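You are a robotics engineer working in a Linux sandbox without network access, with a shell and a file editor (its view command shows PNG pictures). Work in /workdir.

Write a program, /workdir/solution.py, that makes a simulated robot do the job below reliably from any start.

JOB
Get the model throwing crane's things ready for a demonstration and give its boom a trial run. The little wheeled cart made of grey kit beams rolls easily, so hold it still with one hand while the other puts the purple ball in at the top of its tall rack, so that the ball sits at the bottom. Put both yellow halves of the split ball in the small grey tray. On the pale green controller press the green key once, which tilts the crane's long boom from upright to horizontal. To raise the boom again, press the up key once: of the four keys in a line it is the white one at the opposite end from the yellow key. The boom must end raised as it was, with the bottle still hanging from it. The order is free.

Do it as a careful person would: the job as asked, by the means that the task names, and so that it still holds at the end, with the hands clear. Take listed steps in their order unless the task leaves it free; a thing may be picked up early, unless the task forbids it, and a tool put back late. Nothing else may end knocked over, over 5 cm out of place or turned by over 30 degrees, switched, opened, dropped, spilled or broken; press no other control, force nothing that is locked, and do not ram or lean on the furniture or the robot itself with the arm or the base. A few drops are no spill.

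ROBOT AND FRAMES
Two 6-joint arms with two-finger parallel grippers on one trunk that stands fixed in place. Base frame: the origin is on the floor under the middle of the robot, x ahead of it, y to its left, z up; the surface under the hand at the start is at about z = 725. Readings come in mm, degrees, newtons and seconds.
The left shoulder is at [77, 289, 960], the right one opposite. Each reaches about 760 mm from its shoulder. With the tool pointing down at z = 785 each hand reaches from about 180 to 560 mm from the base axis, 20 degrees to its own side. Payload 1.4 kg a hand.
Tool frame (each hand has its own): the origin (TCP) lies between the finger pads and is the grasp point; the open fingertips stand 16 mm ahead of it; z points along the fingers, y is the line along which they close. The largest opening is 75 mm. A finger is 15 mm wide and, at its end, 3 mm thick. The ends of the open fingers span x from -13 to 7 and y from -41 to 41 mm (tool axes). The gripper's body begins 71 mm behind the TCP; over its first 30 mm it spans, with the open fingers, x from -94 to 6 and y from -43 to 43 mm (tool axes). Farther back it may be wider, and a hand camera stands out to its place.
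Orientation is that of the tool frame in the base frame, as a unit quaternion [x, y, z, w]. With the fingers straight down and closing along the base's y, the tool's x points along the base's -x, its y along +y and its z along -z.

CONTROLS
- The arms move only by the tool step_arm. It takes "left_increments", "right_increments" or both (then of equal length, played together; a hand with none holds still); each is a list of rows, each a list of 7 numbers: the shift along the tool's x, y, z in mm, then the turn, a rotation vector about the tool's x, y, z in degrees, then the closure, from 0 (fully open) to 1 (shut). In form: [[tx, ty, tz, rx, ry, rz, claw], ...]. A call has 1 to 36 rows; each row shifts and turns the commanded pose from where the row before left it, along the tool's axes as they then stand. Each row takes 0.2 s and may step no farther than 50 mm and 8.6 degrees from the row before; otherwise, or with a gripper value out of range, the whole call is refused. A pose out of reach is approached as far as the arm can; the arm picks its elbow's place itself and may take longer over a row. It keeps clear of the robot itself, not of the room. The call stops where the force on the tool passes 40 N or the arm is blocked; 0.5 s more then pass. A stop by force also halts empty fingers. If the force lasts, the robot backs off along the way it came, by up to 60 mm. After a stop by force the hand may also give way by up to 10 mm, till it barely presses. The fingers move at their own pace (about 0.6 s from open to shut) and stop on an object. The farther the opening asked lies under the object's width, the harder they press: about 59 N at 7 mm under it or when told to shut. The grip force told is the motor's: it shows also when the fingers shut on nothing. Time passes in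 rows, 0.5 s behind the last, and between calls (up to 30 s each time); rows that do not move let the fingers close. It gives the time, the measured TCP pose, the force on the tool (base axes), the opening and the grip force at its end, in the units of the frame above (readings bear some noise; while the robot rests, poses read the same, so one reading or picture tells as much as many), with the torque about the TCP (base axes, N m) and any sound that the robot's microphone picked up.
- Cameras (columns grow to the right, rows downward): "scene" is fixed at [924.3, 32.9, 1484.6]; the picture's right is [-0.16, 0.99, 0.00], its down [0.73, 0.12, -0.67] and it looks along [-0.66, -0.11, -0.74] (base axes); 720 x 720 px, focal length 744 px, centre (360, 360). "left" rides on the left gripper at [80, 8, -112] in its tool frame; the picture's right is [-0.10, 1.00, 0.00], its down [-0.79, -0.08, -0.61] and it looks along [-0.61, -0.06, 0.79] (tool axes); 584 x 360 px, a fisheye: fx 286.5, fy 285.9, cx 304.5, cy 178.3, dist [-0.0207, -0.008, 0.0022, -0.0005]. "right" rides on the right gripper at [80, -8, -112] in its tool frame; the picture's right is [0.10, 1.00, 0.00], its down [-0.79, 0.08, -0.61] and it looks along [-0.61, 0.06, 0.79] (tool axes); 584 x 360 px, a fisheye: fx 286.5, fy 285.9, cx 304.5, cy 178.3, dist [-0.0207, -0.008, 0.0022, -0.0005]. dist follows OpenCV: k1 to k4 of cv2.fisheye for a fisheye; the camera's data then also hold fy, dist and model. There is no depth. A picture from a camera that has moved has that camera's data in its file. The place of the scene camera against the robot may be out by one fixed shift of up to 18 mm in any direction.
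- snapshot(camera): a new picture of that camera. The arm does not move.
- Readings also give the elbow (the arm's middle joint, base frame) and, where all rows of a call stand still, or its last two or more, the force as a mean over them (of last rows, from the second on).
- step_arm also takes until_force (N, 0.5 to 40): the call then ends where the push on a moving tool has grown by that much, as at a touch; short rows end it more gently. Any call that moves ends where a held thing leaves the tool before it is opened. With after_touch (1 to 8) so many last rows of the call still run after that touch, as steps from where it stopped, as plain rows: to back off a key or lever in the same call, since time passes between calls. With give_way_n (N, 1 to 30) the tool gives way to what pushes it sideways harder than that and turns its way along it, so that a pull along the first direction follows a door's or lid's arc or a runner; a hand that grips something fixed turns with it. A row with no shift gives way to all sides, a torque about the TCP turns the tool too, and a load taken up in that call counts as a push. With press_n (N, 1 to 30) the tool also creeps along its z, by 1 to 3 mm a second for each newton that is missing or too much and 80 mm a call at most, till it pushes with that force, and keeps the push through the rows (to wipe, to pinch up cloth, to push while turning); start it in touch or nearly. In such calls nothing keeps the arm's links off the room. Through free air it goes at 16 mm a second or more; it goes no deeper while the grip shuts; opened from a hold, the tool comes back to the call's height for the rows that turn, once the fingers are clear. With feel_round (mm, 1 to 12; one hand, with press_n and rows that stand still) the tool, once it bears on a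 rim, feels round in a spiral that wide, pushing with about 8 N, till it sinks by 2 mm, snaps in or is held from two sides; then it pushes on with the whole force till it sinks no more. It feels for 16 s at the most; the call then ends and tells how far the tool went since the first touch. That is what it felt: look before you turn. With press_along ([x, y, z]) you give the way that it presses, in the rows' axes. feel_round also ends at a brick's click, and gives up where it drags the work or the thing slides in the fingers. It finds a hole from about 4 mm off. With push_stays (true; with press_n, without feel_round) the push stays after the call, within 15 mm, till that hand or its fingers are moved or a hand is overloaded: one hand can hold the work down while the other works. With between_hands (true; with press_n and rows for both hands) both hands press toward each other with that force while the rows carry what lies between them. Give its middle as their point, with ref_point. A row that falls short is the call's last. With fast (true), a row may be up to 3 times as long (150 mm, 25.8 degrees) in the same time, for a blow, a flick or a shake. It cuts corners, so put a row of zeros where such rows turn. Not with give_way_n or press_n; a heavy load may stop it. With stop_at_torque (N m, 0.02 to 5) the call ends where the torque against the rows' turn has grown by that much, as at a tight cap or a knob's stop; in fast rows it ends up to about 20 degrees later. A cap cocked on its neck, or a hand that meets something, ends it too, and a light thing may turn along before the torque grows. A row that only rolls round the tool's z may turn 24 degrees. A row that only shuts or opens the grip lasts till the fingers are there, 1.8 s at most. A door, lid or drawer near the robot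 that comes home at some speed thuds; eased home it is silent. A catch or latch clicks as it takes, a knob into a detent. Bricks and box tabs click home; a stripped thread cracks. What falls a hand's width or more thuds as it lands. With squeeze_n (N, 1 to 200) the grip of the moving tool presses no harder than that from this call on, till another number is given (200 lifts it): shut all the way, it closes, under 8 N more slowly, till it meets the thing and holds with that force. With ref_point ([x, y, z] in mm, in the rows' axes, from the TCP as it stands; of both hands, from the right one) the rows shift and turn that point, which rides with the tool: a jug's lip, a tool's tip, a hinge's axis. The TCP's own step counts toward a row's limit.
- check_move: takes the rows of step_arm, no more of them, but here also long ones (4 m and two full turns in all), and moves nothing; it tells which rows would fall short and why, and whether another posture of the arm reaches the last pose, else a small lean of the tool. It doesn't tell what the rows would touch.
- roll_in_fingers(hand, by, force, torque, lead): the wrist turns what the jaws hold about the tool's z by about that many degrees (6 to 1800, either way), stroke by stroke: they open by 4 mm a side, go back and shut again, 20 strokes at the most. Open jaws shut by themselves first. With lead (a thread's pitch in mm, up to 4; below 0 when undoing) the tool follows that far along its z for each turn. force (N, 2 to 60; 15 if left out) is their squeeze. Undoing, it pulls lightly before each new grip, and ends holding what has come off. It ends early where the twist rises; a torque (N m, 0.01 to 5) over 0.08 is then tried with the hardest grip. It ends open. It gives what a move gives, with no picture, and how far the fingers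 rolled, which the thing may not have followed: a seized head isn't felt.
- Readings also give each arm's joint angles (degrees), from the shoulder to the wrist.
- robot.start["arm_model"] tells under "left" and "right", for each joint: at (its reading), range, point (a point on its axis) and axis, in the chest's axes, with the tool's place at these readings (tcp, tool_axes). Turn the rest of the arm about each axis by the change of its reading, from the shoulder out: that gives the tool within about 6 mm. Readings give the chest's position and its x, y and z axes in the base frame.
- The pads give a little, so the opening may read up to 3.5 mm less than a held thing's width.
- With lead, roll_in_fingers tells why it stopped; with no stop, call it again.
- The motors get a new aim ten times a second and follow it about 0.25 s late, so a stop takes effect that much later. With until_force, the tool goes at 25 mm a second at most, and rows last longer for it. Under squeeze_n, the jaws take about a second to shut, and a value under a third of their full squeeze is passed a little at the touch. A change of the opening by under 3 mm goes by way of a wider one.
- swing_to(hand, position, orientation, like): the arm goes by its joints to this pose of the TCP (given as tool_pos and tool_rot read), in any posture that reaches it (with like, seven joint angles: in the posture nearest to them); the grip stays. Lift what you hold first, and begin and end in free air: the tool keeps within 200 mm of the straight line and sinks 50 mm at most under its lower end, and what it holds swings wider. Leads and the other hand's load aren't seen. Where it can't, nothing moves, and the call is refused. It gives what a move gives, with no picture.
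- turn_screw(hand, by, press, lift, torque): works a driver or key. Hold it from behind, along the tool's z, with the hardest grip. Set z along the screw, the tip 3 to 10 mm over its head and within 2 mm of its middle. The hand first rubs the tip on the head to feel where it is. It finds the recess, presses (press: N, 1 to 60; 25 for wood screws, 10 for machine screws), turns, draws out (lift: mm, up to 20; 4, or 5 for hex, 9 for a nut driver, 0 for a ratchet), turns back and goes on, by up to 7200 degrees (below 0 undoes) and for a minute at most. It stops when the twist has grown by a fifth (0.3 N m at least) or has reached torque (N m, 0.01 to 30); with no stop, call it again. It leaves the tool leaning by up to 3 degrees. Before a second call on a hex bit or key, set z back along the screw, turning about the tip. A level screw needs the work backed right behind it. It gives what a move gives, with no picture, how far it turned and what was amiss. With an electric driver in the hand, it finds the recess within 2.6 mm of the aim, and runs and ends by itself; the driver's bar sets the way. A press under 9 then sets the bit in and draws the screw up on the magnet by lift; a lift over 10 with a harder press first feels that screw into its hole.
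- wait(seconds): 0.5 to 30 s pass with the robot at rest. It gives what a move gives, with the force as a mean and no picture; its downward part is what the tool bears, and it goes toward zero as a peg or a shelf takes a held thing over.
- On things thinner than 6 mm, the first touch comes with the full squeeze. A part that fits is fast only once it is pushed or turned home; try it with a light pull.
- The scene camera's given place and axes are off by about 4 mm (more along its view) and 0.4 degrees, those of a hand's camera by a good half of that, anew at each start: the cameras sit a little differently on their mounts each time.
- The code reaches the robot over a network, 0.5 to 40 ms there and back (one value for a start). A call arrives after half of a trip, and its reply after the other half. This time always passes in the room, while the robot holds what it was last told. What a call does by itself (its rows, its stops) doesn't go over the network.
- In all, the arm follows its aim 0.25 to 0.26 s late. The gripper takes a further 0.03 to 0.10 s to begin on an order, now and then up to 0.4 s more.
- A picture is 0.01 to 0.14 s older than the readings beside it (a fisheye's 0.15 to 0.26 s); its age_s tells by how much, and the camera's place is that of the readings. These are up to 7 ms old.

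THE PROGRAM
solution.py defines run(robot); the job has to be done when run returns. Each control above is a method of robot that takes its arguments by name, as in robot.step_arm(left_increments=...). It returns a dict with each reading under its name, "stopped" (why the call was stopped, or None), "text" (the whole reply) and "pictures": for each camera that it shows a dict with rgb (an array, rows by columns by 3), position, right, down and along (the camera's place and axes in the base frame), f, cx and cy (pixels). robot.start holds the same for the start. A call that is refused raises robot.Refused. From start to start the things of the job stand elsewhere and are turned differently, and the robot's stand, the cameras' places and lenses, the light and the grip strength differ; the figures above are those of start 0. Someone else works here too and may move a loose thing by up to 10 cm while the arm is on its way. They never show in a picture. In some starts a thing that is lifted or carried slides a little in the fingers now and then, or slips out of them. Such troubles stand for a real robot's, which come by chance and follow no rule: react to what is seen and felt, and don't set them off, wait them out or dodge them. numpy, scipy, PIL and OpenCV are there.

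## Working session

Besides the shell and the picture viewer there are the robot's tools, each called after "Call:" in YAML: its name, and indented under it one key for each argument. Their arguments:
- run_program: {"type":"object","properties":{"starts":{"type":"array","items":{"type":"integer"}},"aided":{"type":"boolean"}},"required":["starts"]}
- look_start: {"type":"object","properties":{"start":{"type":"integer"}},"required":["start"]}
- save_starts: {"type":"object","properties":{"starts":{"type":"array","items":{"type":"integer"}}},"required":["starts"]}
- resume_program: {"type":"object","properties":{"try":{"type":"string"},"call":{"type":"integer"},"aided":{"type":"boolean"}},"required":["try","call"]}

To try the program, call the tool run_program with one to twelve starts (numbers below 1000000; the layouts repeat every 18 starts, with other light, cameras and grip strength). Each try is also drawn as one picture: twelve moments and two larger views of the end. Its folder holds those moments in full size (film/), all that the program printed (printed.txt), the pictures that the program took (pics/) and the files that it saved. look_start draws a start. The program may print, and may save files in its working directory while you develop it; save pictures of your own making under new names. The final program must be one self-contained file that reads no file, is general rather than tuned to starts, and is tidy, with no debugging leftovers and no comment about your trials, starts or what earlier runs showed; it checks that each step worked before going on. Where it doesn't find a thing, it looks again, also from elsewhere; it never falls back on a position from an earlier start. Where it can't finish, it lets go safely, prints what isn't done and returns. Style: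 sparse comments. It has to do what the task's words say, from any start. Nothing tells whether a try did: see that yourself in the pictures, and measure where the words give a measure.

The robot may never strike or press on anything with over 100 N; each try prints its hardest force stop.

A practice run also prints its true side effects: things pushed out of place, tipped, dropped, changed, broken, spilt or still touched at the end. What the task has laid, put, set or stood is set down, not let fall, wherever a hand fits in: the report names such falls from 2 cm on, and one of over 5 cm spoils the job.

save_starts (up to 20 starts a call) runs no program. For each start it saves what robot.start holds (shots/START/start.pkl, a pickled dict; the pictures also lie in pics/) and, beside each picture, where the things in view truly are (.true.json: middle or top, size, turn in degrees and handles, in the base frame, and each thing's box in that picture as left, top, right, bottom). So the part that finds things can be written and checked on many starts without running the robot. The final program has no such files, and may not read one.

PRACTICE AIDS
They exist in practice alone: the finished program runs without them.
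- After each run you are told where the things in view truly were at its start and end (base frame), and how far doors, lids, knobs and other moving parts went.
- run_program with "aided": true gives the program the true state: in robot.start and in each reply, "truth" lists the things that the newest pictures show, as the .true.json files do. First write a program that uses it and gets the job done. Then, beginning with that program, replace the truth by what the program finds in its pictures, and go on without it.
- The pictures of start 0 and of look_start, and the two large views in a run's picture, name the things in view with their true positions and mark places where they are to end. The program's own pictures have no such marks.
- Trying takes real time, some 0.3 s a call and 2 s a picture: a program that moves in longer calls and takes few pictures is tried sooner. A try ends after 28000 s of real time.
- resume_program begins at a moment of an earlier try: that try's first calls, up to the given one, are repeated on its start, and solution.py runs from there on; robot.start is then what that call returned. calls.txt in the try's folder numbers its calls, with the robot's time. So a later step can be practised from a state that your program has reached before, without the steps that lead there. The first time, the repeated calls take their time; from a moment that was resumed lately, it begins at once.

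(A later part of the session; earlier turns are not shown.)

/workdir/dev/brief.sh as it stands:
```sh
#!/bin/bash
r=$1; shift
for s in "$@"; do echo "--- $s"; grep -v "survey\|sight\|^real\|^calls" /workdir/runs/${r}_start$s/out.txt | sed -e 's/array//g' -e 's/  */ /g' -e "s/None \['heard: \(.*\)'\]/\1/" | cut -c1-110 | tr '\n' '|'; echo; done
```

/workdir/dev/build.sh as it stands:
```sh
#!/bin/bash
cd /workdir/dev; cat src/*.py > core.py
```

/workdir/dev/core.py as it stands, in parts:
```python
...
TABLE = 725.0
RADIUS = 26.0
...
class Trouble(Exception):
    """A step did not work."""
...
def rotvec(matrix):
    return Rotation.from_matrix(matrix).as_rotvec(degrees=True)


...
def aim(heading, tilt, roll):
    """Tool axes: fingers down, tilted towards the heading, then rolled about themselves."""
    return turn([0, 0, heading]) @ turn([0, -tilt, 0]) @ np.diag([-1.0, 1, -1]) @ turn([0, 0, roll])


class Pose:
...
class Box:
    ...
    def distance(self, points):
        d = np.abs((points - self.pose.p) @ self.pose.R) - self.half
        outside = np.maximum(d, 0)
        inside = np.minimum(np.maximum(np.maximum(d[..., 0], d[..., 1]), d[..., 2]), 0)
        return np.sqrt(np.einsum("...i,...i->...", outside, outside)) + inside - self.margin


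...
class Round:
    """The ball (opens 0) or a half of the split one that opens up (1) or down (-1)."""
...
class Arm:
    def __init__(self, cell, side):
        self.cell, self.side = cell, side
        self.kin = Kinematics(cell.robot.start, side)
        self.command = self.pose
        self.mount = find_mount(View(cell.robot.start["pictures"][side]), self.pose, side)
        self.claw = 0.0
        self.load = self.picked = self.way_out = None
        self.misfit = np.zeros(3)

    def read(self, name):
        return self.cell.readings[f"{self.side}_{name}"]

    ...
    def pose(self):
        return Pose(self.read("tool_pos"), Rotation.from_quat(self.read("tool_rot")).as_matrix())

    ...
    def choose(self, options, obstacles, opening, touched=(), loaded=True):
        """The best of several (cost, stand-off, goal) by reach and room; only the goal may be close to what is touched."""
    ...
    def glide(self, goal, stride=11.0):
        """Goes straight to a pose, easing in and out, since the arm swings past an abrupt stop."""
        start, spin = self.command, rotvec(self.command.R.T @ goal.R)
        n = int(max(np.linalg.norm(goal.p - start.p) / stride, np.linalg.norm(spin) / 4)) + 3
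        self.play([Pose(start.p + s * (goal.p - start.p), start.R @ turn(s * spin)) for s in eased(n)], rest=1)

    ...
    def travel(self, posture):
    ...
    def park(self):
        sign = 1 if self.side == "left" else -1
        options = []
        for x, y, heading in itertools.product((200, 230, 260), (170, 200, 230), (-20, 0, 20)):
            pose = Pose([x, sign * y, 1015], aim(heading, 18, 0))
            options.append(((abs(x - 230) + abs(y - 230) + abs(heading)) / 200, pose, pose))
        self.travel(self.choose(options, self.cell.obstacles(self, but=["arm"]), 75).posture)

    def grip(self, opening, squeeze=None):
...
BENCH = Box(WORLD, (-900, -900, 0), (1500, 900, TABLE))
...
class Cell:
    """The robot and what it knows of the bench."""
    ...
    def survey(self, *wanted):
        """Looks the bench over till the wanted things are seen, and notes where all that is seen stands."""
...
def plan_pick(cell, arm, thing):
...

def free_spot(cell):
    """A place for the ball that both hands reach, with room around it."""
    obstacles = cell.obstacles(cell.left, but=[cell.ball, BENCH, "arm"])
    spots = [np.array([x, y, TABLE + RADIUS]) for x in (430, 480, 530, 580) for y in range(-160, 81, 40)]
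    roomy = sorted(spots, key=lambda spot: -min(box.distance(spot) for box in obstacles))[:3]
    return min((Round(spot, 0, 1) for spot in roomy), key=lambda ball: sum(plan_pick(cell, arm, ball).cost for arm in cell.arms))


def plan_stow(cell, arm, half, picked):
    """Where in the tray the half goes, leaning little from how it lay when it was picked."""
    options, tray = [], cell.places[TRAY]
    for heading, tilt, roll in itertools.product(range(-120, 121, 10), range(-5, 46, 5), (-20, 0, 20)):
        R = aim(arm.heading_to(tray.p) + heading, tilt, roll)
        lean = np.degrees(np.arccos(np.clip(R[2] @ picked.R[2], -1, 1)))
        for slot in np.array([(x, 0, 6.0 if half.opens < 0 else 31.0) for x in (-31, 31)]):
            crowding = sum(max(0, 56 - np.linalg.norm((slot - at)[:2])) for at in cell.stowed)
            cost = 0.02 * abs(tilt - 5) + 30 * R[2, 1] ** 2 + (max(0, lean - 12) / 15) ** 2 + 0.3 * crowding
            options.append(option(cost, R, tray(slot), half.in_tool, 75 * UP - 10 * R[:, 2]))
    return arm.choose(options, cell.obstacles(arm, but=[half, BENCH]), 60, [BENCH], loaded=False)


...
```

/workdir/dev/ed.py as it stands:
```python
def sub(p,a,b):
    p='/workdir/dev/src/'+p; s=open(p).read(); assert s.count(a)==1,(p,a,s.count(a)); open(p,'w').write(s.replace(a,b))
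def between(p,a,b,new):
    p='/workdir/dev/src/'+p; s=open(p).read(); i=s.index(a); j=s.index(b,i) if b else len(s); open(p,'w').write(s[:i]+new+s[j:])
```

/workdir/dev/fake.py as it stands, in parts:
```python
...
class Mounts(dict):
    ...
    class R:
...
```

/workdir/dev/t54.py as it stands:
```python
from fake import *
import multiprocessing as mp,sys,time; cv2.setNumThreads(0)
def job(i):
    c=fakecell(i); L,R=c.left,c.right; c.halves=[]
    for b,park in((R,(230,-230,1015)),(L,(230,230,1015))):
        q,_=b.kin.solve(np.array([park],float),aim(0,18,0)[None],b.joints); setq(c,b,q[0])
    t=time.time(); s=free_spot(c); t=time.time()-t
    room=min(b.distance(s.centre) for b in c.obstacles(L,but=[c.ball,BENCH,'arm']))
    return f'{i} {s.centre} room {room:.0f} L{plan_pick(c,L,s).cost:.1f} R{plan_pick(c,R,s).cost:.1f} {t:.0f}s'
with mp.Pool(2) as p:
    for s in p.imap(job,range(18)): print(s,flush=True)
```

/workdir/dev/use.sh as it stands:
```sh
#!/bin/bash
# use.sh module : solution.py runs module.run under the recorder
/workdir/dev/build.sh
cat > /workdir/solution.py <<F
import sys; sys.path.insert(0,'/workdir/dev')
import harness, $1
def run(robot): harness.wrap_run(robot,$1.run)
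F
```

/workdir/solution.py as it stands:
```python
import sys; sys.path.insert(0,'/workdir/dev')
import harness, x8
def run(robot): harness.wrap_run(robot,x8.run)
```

```bash
cd /workdir/dev; ./brief.sh 027 54 104 105 106 102; grep -h "sight cart" ../runs/027_start106/out.txt ../runs/027_start104/out.txt
```

```text
--- 54
== clear_halves 0 0.0| look [440. 80. 725.] left 1.7| align controller 0.86 [ 4.2 8.5 25.7] [-3.8 -4.8 0.9]| gripped 48.3| stowed []|clear_halves: the half is not seen in the tray|== clear_halves 38 109.3| gripped 48.3| stowed [([37.5, 5.1, 31.5]), ([-33.3, 6.4, 30.2])]| look [431.2 75.9 725. ] left 1.7| align tray 0.74 [ 9.2 -13.9 4.1] [-1. -1.8 1.7]|== load_ball 68 195.6| gripped 50.6| holding 10.7| !! 105 thud|== try_boom 112 294.9| hover 28.0 -0.5 2.4| hover 8.1 -0.9 1.7| !! 125 click| look [650.4 -17.2 769. ] left 2.6| align controller 0.84 [12.4 -8.9 24. ] [-3.1 -4.4 1.3]| display LEVEL| hover 22.6 -0.3 3.1| hover 11.9 -1.6 2.1| hover 9.5 -1.4 1.4| hover 9.0 0.4 0.9| !! 151 click| display UP|== clear_halves 156 425.4| look [431.1 79. 725. ] left 1.7| align tray 0.73 [ 10.8 -17.3 4.4] [-2.5 -3.6 0.8]|== load_ball 161 458.3|== try_boom 162 458.3|All done.|
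--- 104
== clear_halves 0 0.0| gripped 49.0| FORCED DROP|clear_halves: the half slipped|tidy: the half slipped|== clear_halves 22 56.5| gripped 48.7| stowed [([-29.4, 2.6, 33.1])]|clear_halves: the half has shifted|== clear_halves 65 132.2| gripped 50.1| stowed [([35.7, -9.3, 28.8]), ([-31.4, 4. , 24.8])]|== load_ball 96 181.1| gripped 51.0| holding 11.4| !! 141 thud|== try_boom 148 283.6| hover 23.8 0.1 1.0| hover 10.8 -1.0 1.9| !! 159 click| display LEVEL| hover 25.2 0.2 1.7| hover 10.0 -0.7 3.1| !! 176 click| display UP|== clear_halves 181 376.2|== load_ball 182 376.2|== try_boom 183 376.2|All done.|
--- 105
== clear_halves 0 0.0| gripped 50.8| stowed [([-38.6, -4.1, 32.5])]| gripped 49.8| stowed [([32.9, -0.5, 32.4]), ([-37.9, 1.6, 29.1])]|== load_ball 78 138.1| gripped 51.0| FORCED DROP|load_ball: the ball slipped|== load_ball 95 173.9| gripped 51.2| holding 11.0| !! 146 thud|== try_boom 153 284.4| hover 26.1 -0.5 1.2| hover 12.4 -2.5 3.1| hover 9.4 0.6 1.2| !! 171 click| display LEVEL| hover 28.5 1.0 4.5| hover 10.4 -1.6 1.8| hover 14.8 -0.6 0.6| !! 191 click| display UP|== clear_halves 196 385.4|== load_ball 197 385.4|== try_boom 198 385.4|All done.|
--- 106
== clear_halves 0 0.0| gripped 48.9| stowed [([28.8, 3.5, 34.3])]| gripped 50.1| stowed [([-26.3, 9.6, 33. ]), ([31.9, 5.2, 32.5])]|== load_ball 58 107.8| gripped 51.0| MOVED BALL| gripped 50.8|load_ball: the left arm stopped short: out of reach|== load_ball 112 215.3| gripped 50.7| holding 10.5| !! 166 thud|== try_boom 173 338.0| hover 2.9 4.9 5.0| hover 10.8 0.2 1.3| !! 187 click| display LEVEL| hover 3.2 3.9 4.8| hover 8.2 0.1 2.0| !! 204 click| display UP|== clear_halves 209 451.4|== load_ball 211 454.3|== try_boom 213 457.5|All done.|
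--- 102
== clear_halves 0 0.0| look [443.8 148.5 725. ] left 4.0| align tray 0.77 [-14.2 9.4 -11.6] [-0.5 5.5 0.4]| look [440. 80. 725.] left 4.0| align tray 0.78 [-13.2 14. -11.5] [0. 5.3 0.3]| look [440. -80. 725.] left 4.0| align tray 0.57 [-3.2 -0.1 11.5] [-3.1 6.6 -0.6]| align controller 0.85 [ -4.5 21.9 -18.6] [ 0.5 1.4 -0.5]| gripped 49.3| stowed [([-30.7, 0.3, 32.4])]| look [450.6 161.2 725. ] left 1.7| align tray 0.77 [-7.9 7. -4.1] [ 2.3 2.2 -0.7]| look [440. 80. 725.] left 1.7| align tray 0.66 [-2.4 9.9 5.8] [-2.7 2.2 0.2]| look [440. -80. 725.] left 6.4| align cart 0.65 [-30.2 21.5 -1.1] [ 2.4 4. -1. ]| look [ 440. -240. 725.] right 3.4| align cart 0.4 [-31.3 13.8 -3.4] [ 0. 1.1 -0.2]| align controller 0.44 [ 46. -45.8 56.3] [-6.4 6.5 -5. ]| align tray 0.53 [-41.9 -69. 24.6] [ 0.7 -1.7 -2.9]| look [440. 240. 725.] left 1.7| align tray 0.72 [-9.7 3. -7.1] [ 1.1 2.4 -0.5]| gripped 50.9| stowed [([34.4, 8.7, 30.4]), ([-32.9, 3.9, 29.2])]|== load_ball 97 345.9| look [369.3 -66. 725. ] right 5.2| align cart 0.45 [-33.9 15.5 1.8] [0.7 2.3 1.5]| gripped 51.1| holding 13.4| !! 153 thud|== try_boom 160 555.9| hover 22.8 7.0 7.0| hover 9.8 0.0 0.5| !! 171 click| look [648.5 61.7 769. ] left 2.3| align controller 0.83 [ -1.8 1.2 -10.3] [ 0.4 2. -0.3]| display LEVEL| hover 25.1 6.8 7.5| hover 8.7 0.6 1.8| !! 189 click| look [648.5 61.8 769. ] left 2.3| align controller 0.83 [ -1.5 1.1 -10.1] [ 0.5 1.9 -0.4]| display UP|== clear_halves 196 706.0|== load_ball 197 706.0| look [362.8 -63.6 725. ] right 5.2| align cart 0.45 [-28.3 14. 2.1] [0.9 2.2 1.5]|== try_boom 202 803.7|All done.|
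     sight cart 0.52 [-1.   1.7  4.1] [-0.4 -0.1  0.1]
     sight cart 0.58 [-2.   1.6  3.9] [-0.4  0.1  0.2]
     sight cart 0.52 [-2.4  2.1  4.4] [-0.6 -0.2  0.2]
     sight cart 0.49 [-3.7  1.9  4.6] [-1.  -0.4  0.9]
     sight cart 0.65 [-12.7   9.    0.8] [-0.6  2.2  0.9]
     sight cart 0.69 [-12.3   8.9   1.6] [-0.9  2.4  0.7]
     sight cart 0.67 [-11.1   8.    1.3] [-0.9  2.2  0.5]
     sight cart 0.55 [-0.6 -5.2  5.5] [-1.  -4.2 -1.9]
     sight cart 0.51 [-0.5 -5.4  8. ] [-1.2 -4.3 -1.6]
     sight cart 0.45 [-2.1 -6.1  8.9] [-1.7 -3.9 -2.2]
     sight cart 0.6 [ 7.5 15.4  4.8] [ 0.9 -1.4  2.1]
     sight cart 0.63 [ 8.  15.6  3.9] [ 1.  -1.2  1.9]
     sight cart 0.55 [ 5.8 13.9  4.5] [ 1.  -1.5  1.6]
```

```bash
cd /workdir/dev; cat tr.py; python tr.py 27 "ball cart" 106 104; python tr.py 27 "plastic ball" 106 105; cat calls.py; sed -n '/MOVED/,/try_boom/p' ../runs/027_start106/out.txt | cut -c1-170
```

```text
from common import *
import sys
r=int(sys.argv[1]); name=sys.argv[2]
for i in map(int,sys.argv[3:]):
    L=rlog(r,i); last=None; out=[]
    for k,e in enumerate(L):
        for t in e['truth'] or []:
            if t['name']==name:
                c=np.r_[t['centre'],t['yaw']]
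                if last is None or np.abs(c-last).max()>0.9: out.append(f"{k}{e['cam'][0]}(c{e['call']}) {c if last is None else c-last}"); last=c
    print(i,' | '.join(out))
106 0s(c1) [ 389. -108.  834. -105.] | 32r(c157) [-16.   4.   0.   1.] | 36s(c174) [ 2. -1.  0. -1.]
104 0s(c1) [ 353. -144.  834. -105.] | 30r(c133) [ 4. -2.  0.  2.]
106 0s(c1) [ 547. -298.  751.  109.] | 19s(c81) [  29.  174.    0. -237.] | 23s(c113) [ 2. 14.  0. 37.] | 24s(c121) [ -4.  -4.   0. 139.] | 28l(c144) [-16. -20.  70.  -1.] | 29l(c146) [0. 0. 1. 0.] | 32r(c157) [-178.   15.  166.  -27.] | 33r(c159) [-19.  12.   2.   0.] | 34r(c162) [  1.   1. -37.   0.] | 35r(c169) [   2.   -3. -157.    0.] | 36s(c174) [1. 0. 0. 1.]
105 0s(c1) [ 518. -300.  751.  158.] | 22s(c96) [-3.  9.  0. -1.] | 26l(c121) [-4. 12. 73.  0.] | 27l(c124) [1. 1. 4. 0.] | 29r(c140) [-162.   47.  159. -195.] | 30r(c143) [  3.  13. -40.   1.] | 31r(c149) [   0.    0. -151.    0.] | 32s(c154) [-1.  0.  0.  0.]
import sys; sys.path.insert(0,'/workdir/dev')
from fake import *
r,i,side=sys.argv[1],int(sys.argv[2]),sys.argv[3]; a,b=int(sys.argv[4]),int(sys.argv[5])
C=pickle.load(open(f'/workdir/runs/{int(r):03d}_start{i}/calls.pkl','rb'))
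s=load(i); cmd=Pose(s[side+'_tool_pos'],Rotation.from_quat(s[side+'_tool_rot']).as_matrix())
for n,(name,kw,r) in enumerate(C,1):
    if name=='snapshot': continue
    rows=kw.get(side+'_increments',[])
    for row in rows: cmd=cmd@Pose(row[:3],turn(row[3:6]))
    P=Pose(r[side+'_tool_pos'],Rotation.from_quat(r[side+'_tool_rot']).as_matrix())
    if a<=n<=b: print(n,name[:4],len(rows),r['clock'],'cmd',cmd.p,'err',P.p-cmd.p,rotvec(P.R@cmd.R.T),'q',np.array(r[side+'_joint angles']),'F',r[side+'_force'],[l for l in r['text'].split('\n') if not l.startswith(('left_','right_','chest','clock','left j','right j'))])
   MOVED BALL
   survey set() {'cart': (379, -119, -105), 'cont': (642, 5, -119), 'tray': (431, 72, 45)} [ 575.1 -131.7  751.1] False in [26.5  3.5 26.2] [-32.2   8.5  26.2]
     sight ball [-1.4 -5.5 10.2]
     sight ball [-1.1 -4.4  9.9]
     sight ball [-1.7 -6.   9. ]
   gripped 50.8
load_ball: the left arm stopped short: out of reach
== load_ball 112 215.3
   survey set() {'cart': (378, -120, -105), 'cont': (642, 4, -119), 'tray': (430, 71, 45)} [ 576.6 -118.7  751.1] False in [-32.2   8.4  26.2] [26.5  3.6 26.2]
   survey set() {'cart': (378, -120, -105), 'cont': (642, 4, -119), 'tray': (430, 71, 45)} [ 572.3 -123.   751. ] False in [26.5  3.5 26.2] [-32.2   8.4  26.2]
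     sight ball [ 2.3  9.8 -2.8]
     sight ball [ 2.4 12.5 -1.9]
     sight ball [ 2.7 13.2 -2.5]
   gripped 50.7
     sight cart 0.52 [-1.   1.7  4.1] [-0.4 -0.1  0.1]
     sight cart 0.58 [-2.   1.6  3.9] [-0.4  0.1  0.2]
     sight cart 0.52 [-2.4  2.1  4.4] [-0.6 -0.2  0.2]
     sight cart 0.49 [-3.7  1.9  4.6] [-1.  -0.4  0.9]
   holding 10.5
     sight cart 0.65 [-12.7   9.    0.8] [-0.6  2.2  0.9]
     sight cart 0.69 [-12.3   8.9   1.6] [-0.9  2.4  0.7]
     sight cart 0.67 [-11.1   8.    1.3] [-0.9  2.2  0.5]
  !! 166 None ['heard: thud']
== try_boom 173 338.0
```

```bash
cd /workdir/dev; python calls.py 27 106 left 104 113 | cut -c1-330; python calls.py 27 106 left 141 175 | cut -c1-200
```

```text
104 step 6 197.8 cmd [ 575.7 -115.   749.3] err [ 2.6 -1.2  9.7] [-0.3 -0.8 -0.2] q [ 38.   77.3   0.   40.3  17.4  80.9 -24.6] F [1.8, -0.2, 1.8] []
105 step 4 199.2 cmd [ 575.6 -114.1  747. ] err [ 3.1 -1.9 11.8] [-0.3 -0.7 -0.4] q [ 38.   77.3   0.   40.4  17.2  80.9 -24.6] F [-4.3, 3.7, 2.6] []
106 step 4 200.5 cmd [ 575.  -113.4  744.9] err [ 4.8 -3.7 13.7] [-0.6 -1.1 -0.3] q [ 38.   77.4   0.   40.5  16.6  80.9 -24.6] F [3.4, -2.1, 2.7] []
107 step 4 201.8 cmd [ 573.4 -111.5  742.9] err [ 7.6 -6.9 15.7] [-1.3 -2.  -0.3] q [ 38.   76.8   0.   42.3  14.3  80.8 -24.6] F [5.9, -3.5, 2.3] []
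108 step 4 203.2 cmd [ 570.6 -108.4  741. ] err [10.1 -9.4 17.9] [-1.9 -2.7 -0.3] q [ 38.   75.6   0.   45.4  11.4  80.8 -24.6] F [7.3, -5.6, 0.7] []
109 step 3 204.7 cmd [ 570.6 -108.4  741. ] err [11.6 -9.8 19.8] [-2.2 -3.3 -0.2] q [ 38.   75.4   0.   45.6  10.9  80.8 -24.6] F [0.3, -0.6, 0.0] ['left hand out of reach, approached as far as the arm can: row 1 (row 1: the arm is stretched; short by 0.0 mm and 4.0 degrees)']
110 wait 0 206.2 cmd [ 570.6 -108.4  741. ] err [11.6 -9.8 19.8] [-2.2 -3.3 -0.2] q [ 38.   75.4   0.   45.6  10.9  80.8 -24.6] F [-0.1, -1.0, 0.3] []
111 step 8 208.4 cmd [545.2 -77.6 799.5] err [ -4.    0.8 -10.1] [-1.9 -3.1 -0. ] q [ 37.2  58.4   0.   70.6   7.1  80.6 -24.8] F [4.8, -4.5, -1.8] []
112 step 28 215.3 cmd [ 232.5  228.3 1027.8] err [-10.3   9.7 -31.6] [-2.8 -3.7 -0.8] q [ 21.7 -28.7   0.  121.7  69.6  96.   20.3] F [1.7, -1.8, 1.1] []
141 step 0 270.5 cmd [ 232.5  228.3 1027.8] err [-11.3  11.9 -31. ] [-2.6 -3.4 -0.6] q [ 21.2 -28.9   0.  121.7  70.   96.1  20. ] F [0.8, 0.7, 0.1] []
142 step 3 274.2 cmd [ 232.5  228.3 1027.8] err [-11.8  12.7 -30.9] [-2.3 -3.3 -0.3] q [ 21.2 -28.9   0.  121.7  70.2  96.3  20.1] F [1.2, -1.8, 0.8] []
143 step 24 280.0 cmd [372.6  16.6 845.1] err [ -4.4   5.7 -15.8] [-2.  -3.3  0. ] q [ 27.2  29.4   0.  113.5  17.4  37.7 -69.4] F [1.6, -0.3, -0.3] []
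145 step 5 282.6 cmd [380.3   9.9 856.6] err [ -6.1   6.7 -16. ] [-2.  -3.2 -0.1] q [ 27.4  29.4   0.  110.3  20.4  37.6 -69.2] F [-0.3, 0.2, -0.8] []
147 step 6 284.9 cmd [372.7 -13.6 838.1] err [-2.5  3.1 -8.4] [-2.6 -3.8 -0.6] q [ 31.   31.7   0.  110.8  12.4  38.4 -63.8] F [0.6, 0.5, 2.6] []
148 step 4 286.2 cmd [374.3 -14.5 843.2] err [ -5.2   5.4 -13.8] [-2.4 -3.3 -0.6] q [ 31.   31.7   0.  110.8  13.   38.3 -63.7] F [-3.4, 1.4, 0.8] []
150 step 6 288.5 cmd [367.5 -31.3 825. ] err [-1.5  3.3 -8.1] [-3.  -3.6 -0.7] q [ 33.4  34.3   0.  110.8   7.1  39.1 -60.3] F [0.1, 0.8, 1.7] []
151 step 4 289.9 cmd [368.8 -32.8 830.2] err [ -4.1   4.5 -13.4] [-2.6 -3.2 -0.3] q [ 33.6  34.2   0.  110.8   7.3  39.4 -59.7] F [3.9, -0.9, -1.3] []
153 step 6 299.6 cmd [360.7 -52.1 809.8] err [ -3.5   4.2 -10. ] [-2.3 -3.1 -0.4] q [ 36.6  37.4   0.  110.7   1.3  40.9 -55.7] F [-1.6, 1.8, 1.0] []
154 step 2 300.6 cmd [348.  -40.7 795.3] err [ 1.4 -0.5 -8.4] [-2.8 -4.  -0. ] q [ 36.5  37.6   0.  114.9  -3.9  40.8 -55.7] F [1.4, 0.0, 1.9] []
155 step 3 303.5 cmd [348.  -40.7 795.3] err [ -0.1   0.4 -10.2] [-2.7 -3.6 -0.1] q [ 36.5  37.8   0.  115.1  -3.9  40.7 -55.7] F [-2.3, 0.4, 1.4] []
156 step 0 308.9 cmd [348.  -40.7 795.3] err [ -0.2   0.4 -10.2] [-2.6 -3.5 -0.1] q [ 36.5  37.8   0.  115.   -3.8  40.7 -55.7] F [-2.1, 1.1, 2.1] []
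158 step 0 311.9 cmd [348.  -40.7 795.3] err [ -0.1   0.3 -10.2] [-2.6 -3.5 -0.1] q [ 36.5  37.8   0.  115.   -3.8  40.7 -55.7] F [-1.3, 0.8, 1.8] []
160 step 0 314.4 cmd [348.  -40.7 795.3] err [ -0.1   0.3 -10.2] [-2.6 -3.5 -0.1] q [ 36.5  37.8   0.  115.   -3.8  40.7 -55.7] F [-2.5, 1.5, 2.1] []
161 step 0 315.7 cmd [348.  -40.7 795.3] err [ -0.1   0.3 -10.2] [-2.7 -3.6 -0. ] q [ 36.5  37.8   0.  115.   -3.8  40.7 -55.7] F [-2.2, 1.7, 2.3] []
163 step 0 317.9 cmd [348.  -40.7 795.3] err [ -0.1   0.3 -10.2] [-2.6 -3.5 -0.1] q [ 36.5  37.8   0.  115.   -3.8  40.6 -55.7] F [-1.1, 0.4, 1.4] []
164 step 0 319.3 cmd [348.  -40.7 795.3] err [ -0.1   0.3 -10.2] [-2.6 -3.5 -0.1] q [ 36.5  37.8   0.  115.   -3.8  40.6 -55.7] F [-1.5, 0.6, 1.3] []
165 step 0 320.2 cmd [348.  -40.7 795.3] err [ -0.1   0.3 -10.2] [-2.6 -3.5 -0.1] q [ 36.5  37.8   0.  115.   -3.8  40.6 -55.7] F [-2.0, 0.5, 2.2] []
166 step 0 321.5 cmd [348.  -40.7 795.3] err [ -0.1   0.3 -10.2] [-2.6 -3.5 -0.1] q [ 36.5  37.9   0.  115.   -3.8  40.6 -55.7] F [-2.1, 1.1, 2.2] ['heard: thud']
167 wait 0 323.5 cmd [348.  -40.7 795.3] err [ -0.1   0.3 -10.2] [-2.6 -3.5 -0.1] q [ 36.5  37.9   0.  115.   -3.8  40.6 -55.7] F [-2.0, 0.6, 0.7] []
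168 step 0 325.7 cmd [348.  -40.7 795.3] err [ -0.1   0.2 -10.2] [-2.6 -3.5 -0.1] q [ 36.5  37.9   0.  115.   -3.8  40.6 -55.7] F [-1.0, 0.7, 2.4] []
170 step 0 329.0 cmd [348.  -40.7 795.3] err [ -0.1   0.2 -10.2] [-2.7 -3.4 -0.2] q [ 36.5  37.9   0.  114.9  -3.7  40.6 -55.7] F [-3.0, 1.5, 2.5] []
171 step 3 330.4 cmd [348.  -40.7 795.3] err [  0.    0.2 -10.3] [-2.7 -3.6 -0.1] q [ 36.5  37.9   0.  115.1  -4.   40.6 -55.6] F [0.3, 1.0, 1.0] []
172 step 9 332.7 cmd [369.   18.7 849.5] err [ -8.    6.2 -24.1] [-1.3 -2.4  0.1] q [ 27.3  29.1   0.  115.1  16.7  37.7 -68.9] F [0.5, -1.2, -2.3] []
173 step 24 338.0 cmd [ 232.5  228.3 1027.8] err [-10.3  10.2 -32.5] [-2.6 -3.3 -1.1] q [ 21.5 -28.6   0.  121.8  69.6  95.9  19.8] F [1.1, -0.4, 1.4] []
175 step 3 343.2 cmd [ 232.5  228.3 1027.8] err [-10.4  11.  -32.6] [-2.4 -3.4 -0.2] q [ 21.5 -28.6   0.  121.8  69.6  96.3  20.5] F [1.6, -0.9, 0.3] []
```

```bash
cd /workdir/dev; cat > e9.py <<'E'
from ed import *
sub('c_arm.py','''                self.command = self.pose
                raise''','''                self.command, self.adrift = self.pose, True
                raise''')
sub('c_arm.py','''        self.command = self.pose
        self.mount''','''        self.command, self.adrift = self.pose, False
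        self.mount''')
sub('c_arm.py','''        self.travel(self.choose(options, self.cell.obstacles(self, but=["arm"]), 75).posture)
''','''        plan = self.choose(options, self.cell.obstacles(self, but=["arm"]), 75)
        self.travel(plan.posture)
        # After a stop the commanded pose is only roughly known; a swing to a given pose settles it.
        if self.adrift:
            self.adrift = False
            self.cell.readings = self.cell.robot.swing_to(
                hand=self.side, position=plan.goal.p.tolist(), like=list(self.read("joint angles")),
                orientation=Rotation.from_matrix(plan.goal.R).as_quat().tolist())
            self.command = plan.goal
''')
between('e_opts.py','def free_spot','def plan_stow','''def free_spot(cell):
    """A place for the ball that both hands reach, with room around it."""
    obstacles, ways = cell.obstacles(cell.left, but=[cell.ball, BENCH, "arm"]), []
    for x, y in itertools.product((430, 480, 530, 580), range(-160, 81, 40)):
        ball = Round(np.array([x, y, TABLE + RADIUS]), 0, 1)
        room = min(box.distance(ball.centre) for box in obstacles) - RADIUS
        if room > 10:
            ways.append((100 / room + sum(plan_pick(cell, arm, ball).cost for arm in cell.arms), ball))
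    if not ways:
        raise Trouble("no free spot for the ball")
    return min(ways, key=lambda way: way[0])[1]


''')
E
python e9.py; ./build.sh;  OMP_NUM_THREADS=1 python t54.py | tr '\n' '|'; cat > x9.py <<'E'
from fake import *
import core
def run(robot):
    c=Cell(robot); c.survey('cart'); 
    def err(t,a): print(t,a.pose.p-a.command.p,rotvec(a.pose.R@a.command.R.T),a.joints,c.readings['clock'])
    for a in c.arms:
        a.park(); err('parked',a)
    a=c.left
    for goal in (Pose([620,120,1250],aim(0,30,0)),Pose([520,100,1100],aim(0,-50,0))):
        a.glide(Pose([350,150,1050],aim(0,30,0)))
        try: a.glide(goal)
        except Trouble as t: print(t, c.readings['text'][-200:])
        err('stop',a); drift=a.adrift; a.adrift=False
        a.park(); err('parked',a); a.adrift=drift; a.park(); err('synced',a); print(c.readings['text'][-300:])
        a.glide(Pose([350,150,1050],aim(30,30,60))); err('moved',a); a.park(); err('parked',a)
E
./use.sh x9
```

```text
0 [480. -80. 751.] room 81 L0.5 R0.0 6s|1 [580.  40. 751.] room 43 L1.2 R3.2 2s|2 [580.   0. 751.] room 52 L0.7 R1.4 2s|3 [530.  80. 751.] room 87 L0.2 R0.8 4s|4 [530.   0. 751.] room 44 L0.4 R1.4 3s|5 [480. -40. 751.] room 69 L0.4 R0.4 4s|6 [580. -40. 751.] room 82 L0.8 R1.8 4s|7 [480. -80. 751.] room 68 L0.5 R0.0 4s|8 [530.   0. 751.] room 49 L0.4 R1.1 3s|9 [530. -80. 751.] room 80 L0.8 R0.3 4s|10 [480. -40. 751.] room 59 L0.6 R0.6 4s|11 [580.   0. 751.] room 52 L0.7 R1.4 2s|12 [530.   0. 751.] room 72 L0.4 R0.6 7s|13 [480. -40. 751.] room 71 L0.4 R0.8 4s|14 [480. -40. 751.] room 52 L0.4 R0.3 4s|15 [ 530. -120.  751.] room 58 L1.2 R0.2 3s|16 [530.  40. 751.] room 54 L0.4 R1.3 5s|17 [530.  40. 751.] room 54 L0.4 R1.3 4s|
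```

Call:
run_program:
  starts: [0]
  aided: true

```text
start 0: the program ran to its end; ended at 65 s after 19 calls; force stops 0; side effects: none; picture: runs/028_start0/film.png
truly, at the start (base frame, mm): ball cart middle [323.0, -133.0, 834.0], turned -87.0 degrees; plastic ball middle [499.0, -235.0, 751.0], turned -77.0 degrees; cart ball rack top [315.0, -140.0, 770.0], turned -87.0 degrees; half of a split ball middle [525.0, 155.0, 738.0], turned -55.0 degrees; grey scrap tray top [431.0, 78.0, 728.0], turned -135.0 degrees; half of a split ball middle [502.0, -35.0, 738.0], turned -135.0 degrees; level key middle [640.0, 30.0, 770.0], slid to -0.0 (shut 0.0, open 2.0); up key middle [652.0, 52.0, 770.0], slid to -0.0 (shut 0.0, open 2.0); ball gate middle [282.0, -138.0, 781.0], turned to 0.0 degrees (shut 0.0, open 95.0); cart lamp key middle [379.0, -130.0, 796.0], slid to -0.0 (shut 0.0, open 2.0); cart wheel middle [362.0, -198.0, 753.0], turned to 0.0 degrees (shut 0.0, open 360.0); cart wheel middle [355.0, -65.0, 753.0], turned to 0.0 degrees (shut 0.0, open 360.0); cart front wheel middle [254.0, -190.0, 736.0], turned to 0.0 degrees (shut 0.0, open 360.0); cart front wheel middle [249.0, -83.0, 736.0], turned to 0.0 degrees (shut 0.0, open 360.0); scrap tray middle [431.0, 78.0, 742.0], turned -135.0 degrees; angle sensor cable middle [586.0, 183.0, 810.0]
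truly, at the end (base frame, mm): ball cart middle [323.0, -133.0, 834.0], turned -87.0 degrees; plastic ball middle [499.0, -235.0, 751.0], turned -77.0 degrees; cart ball rack top [315.0, -140.0, 770.0], turned -87.0 degrees; half of a split ball middle [525.0, 155.0, 738.0], turned -55.0 degrees; grey scrap tray top [431.0, 78.0, 728.0], turned -135.0 degrees; half of a split ball middle [502.0, -35.0, 738.0], turned -135.0 degrees; level key middle [640.0, 30.0, 770.0], slid to -0.0 (shut 0.0, open 2.0); up key middle [652.0, 52.0, 770.0], slid to -0.0 (shut 0.0, open 2.0); printer front flap middle [280.0, -456.0, 935.0], turned to -0.0 degrees (shut 0.0, open 88.0); ball gate middle [282.0, -138.0, 781.0], turned to 0.0 degrees (shut 0.0, open 95.0); cart front wheel middle [254.0, -190.0, 736.0], turned to 0.0 degrees (shut 0.0, open 360.0); cart lamp key middle [379.0, -130.0, 796.0], slid to -0.0 (shut 0.0, open 2.0); cart wheel middle [362.0, -198.0, 753.0], turned to 0.0 degrees (shut 0.0, open 360.0); cart front wheel middle [249.0, -83.0, 736.0], turned to 0.0 degrees (shut 0.0, open 360.0); cart wheel middle [355.0, -65.0, 753.0], turned to 0.0 degrees (shut 0.0, open 360.0); scrap tray middle [431.0, 78.0, 742.0], turned -135.0 degrees
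truly, parts that move: level key slides from 0 (shut) to 2 (open) mm: -0 at the start, -0 to -0 on the way, -0 at the end; up key slides from 0 (shut) to 2 (open) mm: -0 at the start, -0 to -0 on the way, -0 at the end; ball gate turns from 0 (shut) to 95 (open) degrees: 0 at the start, 0 to 0 on the way, 0 at the end; cart lamp key slides from 0 (shut) to 2 (open) mm: -0 at the start, -0 to -0 on the way, -0 at the end; cart wheel turns from 0 (shut) to 360 (open) degrees: 0 at the start, 0 to 0 on the way, 0 at the end; cart wheel turns from 0 (shut) to 360 (open) degrees: 0 at the start, 0 to 0 on the way, 0 at the end; cart front wheel turns from 0 (shut) to 360 (open) degrees: 0 at the start, 0 to 0 on the way, 0 at the end; cart front wheel turns from 0 (shut) to 360 (open) degrees: 0 at the start, 0 to 0 on the way, 0 at the end
 [-0.7 -0.   0.5] [ 40.2  11.1  79.1  78.5 117.6   8.1] 62.4
parked [0.1 0.9 1.2] [ 0.4  0.2 -0.6] [ 23.6 -24.7 114.9  73.5  97.3  21.8] 65.4
real 91
```

```bash
cd /workdir; grep -v "^left_\|^right_\|^chest\|^ *survey" runs/028_start0/out.txt | cut -c1-260
```

```text
parked [-0.4 -0.9  1.3] [-0.1  0.5  0.1] [ 23.6 -24.5 114.7  73.6  96.8  22.7] 19.1
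parked [ 1.1  0.2 -0.2] [-0.2  0.1 -0. ] [ 23.6 -24.7 115.2  73.   97.3  22.6] 22.9
the left arm stopped short: out of reach 
stop [0. 0. 0.] [0. 0. 0.] [ 25.3  28.   36.7  83.2 102.4  22.5] 31.3
parked [-20.3  12.1  12.4] [2.1 3.7 0.2] [ 22.9 -25.4 112.4  80.6  97.4  21.9] 35.3
synced [0.1 1.9 2.4] [ 0.2 -0.2 -0.1] [ 23.3 -25.1 114.9  73.5  97.3  22. ] 38.2
0.0, 1.8]
moved [-1.1  1.2 -1. ] [-0.8  0.3  0.4] [ 39.9  11.   79.3  78.3 117.3   7.6] 42.2
parked [ 0.9 -0.3  1. ] [ 0.7  0.3 -0.5] [ 24.  -24.3 114.7  73.5  97.6  22.4] 45.1
the left arm stopped short: out of reach 
stop [0. 0. 0.] [0. 0. 0.] [26.2 21.8 58.5 85.  95.9 25.5] 52.4
parked [-8.8  4.7  7.7] [0.8 3.1 0.1] [ 22.8 -23.8 112.6  77.7  96.4  22. ] 55.7
synced [0.7 0.2 1.1] [ 0.   0.2 -0.1] [ 23.3 -24.6 114.9  73.3  96.9  22.1] 58.5
0.4, 1.1]
moved [-1.5 -0.1 -0.4] [-0.7 -0.   0.5] [ 40.2  11.1  79.1  78.5 117.6   8.1] 62.4
parked [0.1 0.9 1.2] [ 0.4  0.2 -0.6] [ 23.6 -24.7 114.9  73.5  97.3  21.8] 65.4
real 91
```

```bash
cd /workdir/dev; ./use.sh x8
```

```text
(no output)
```

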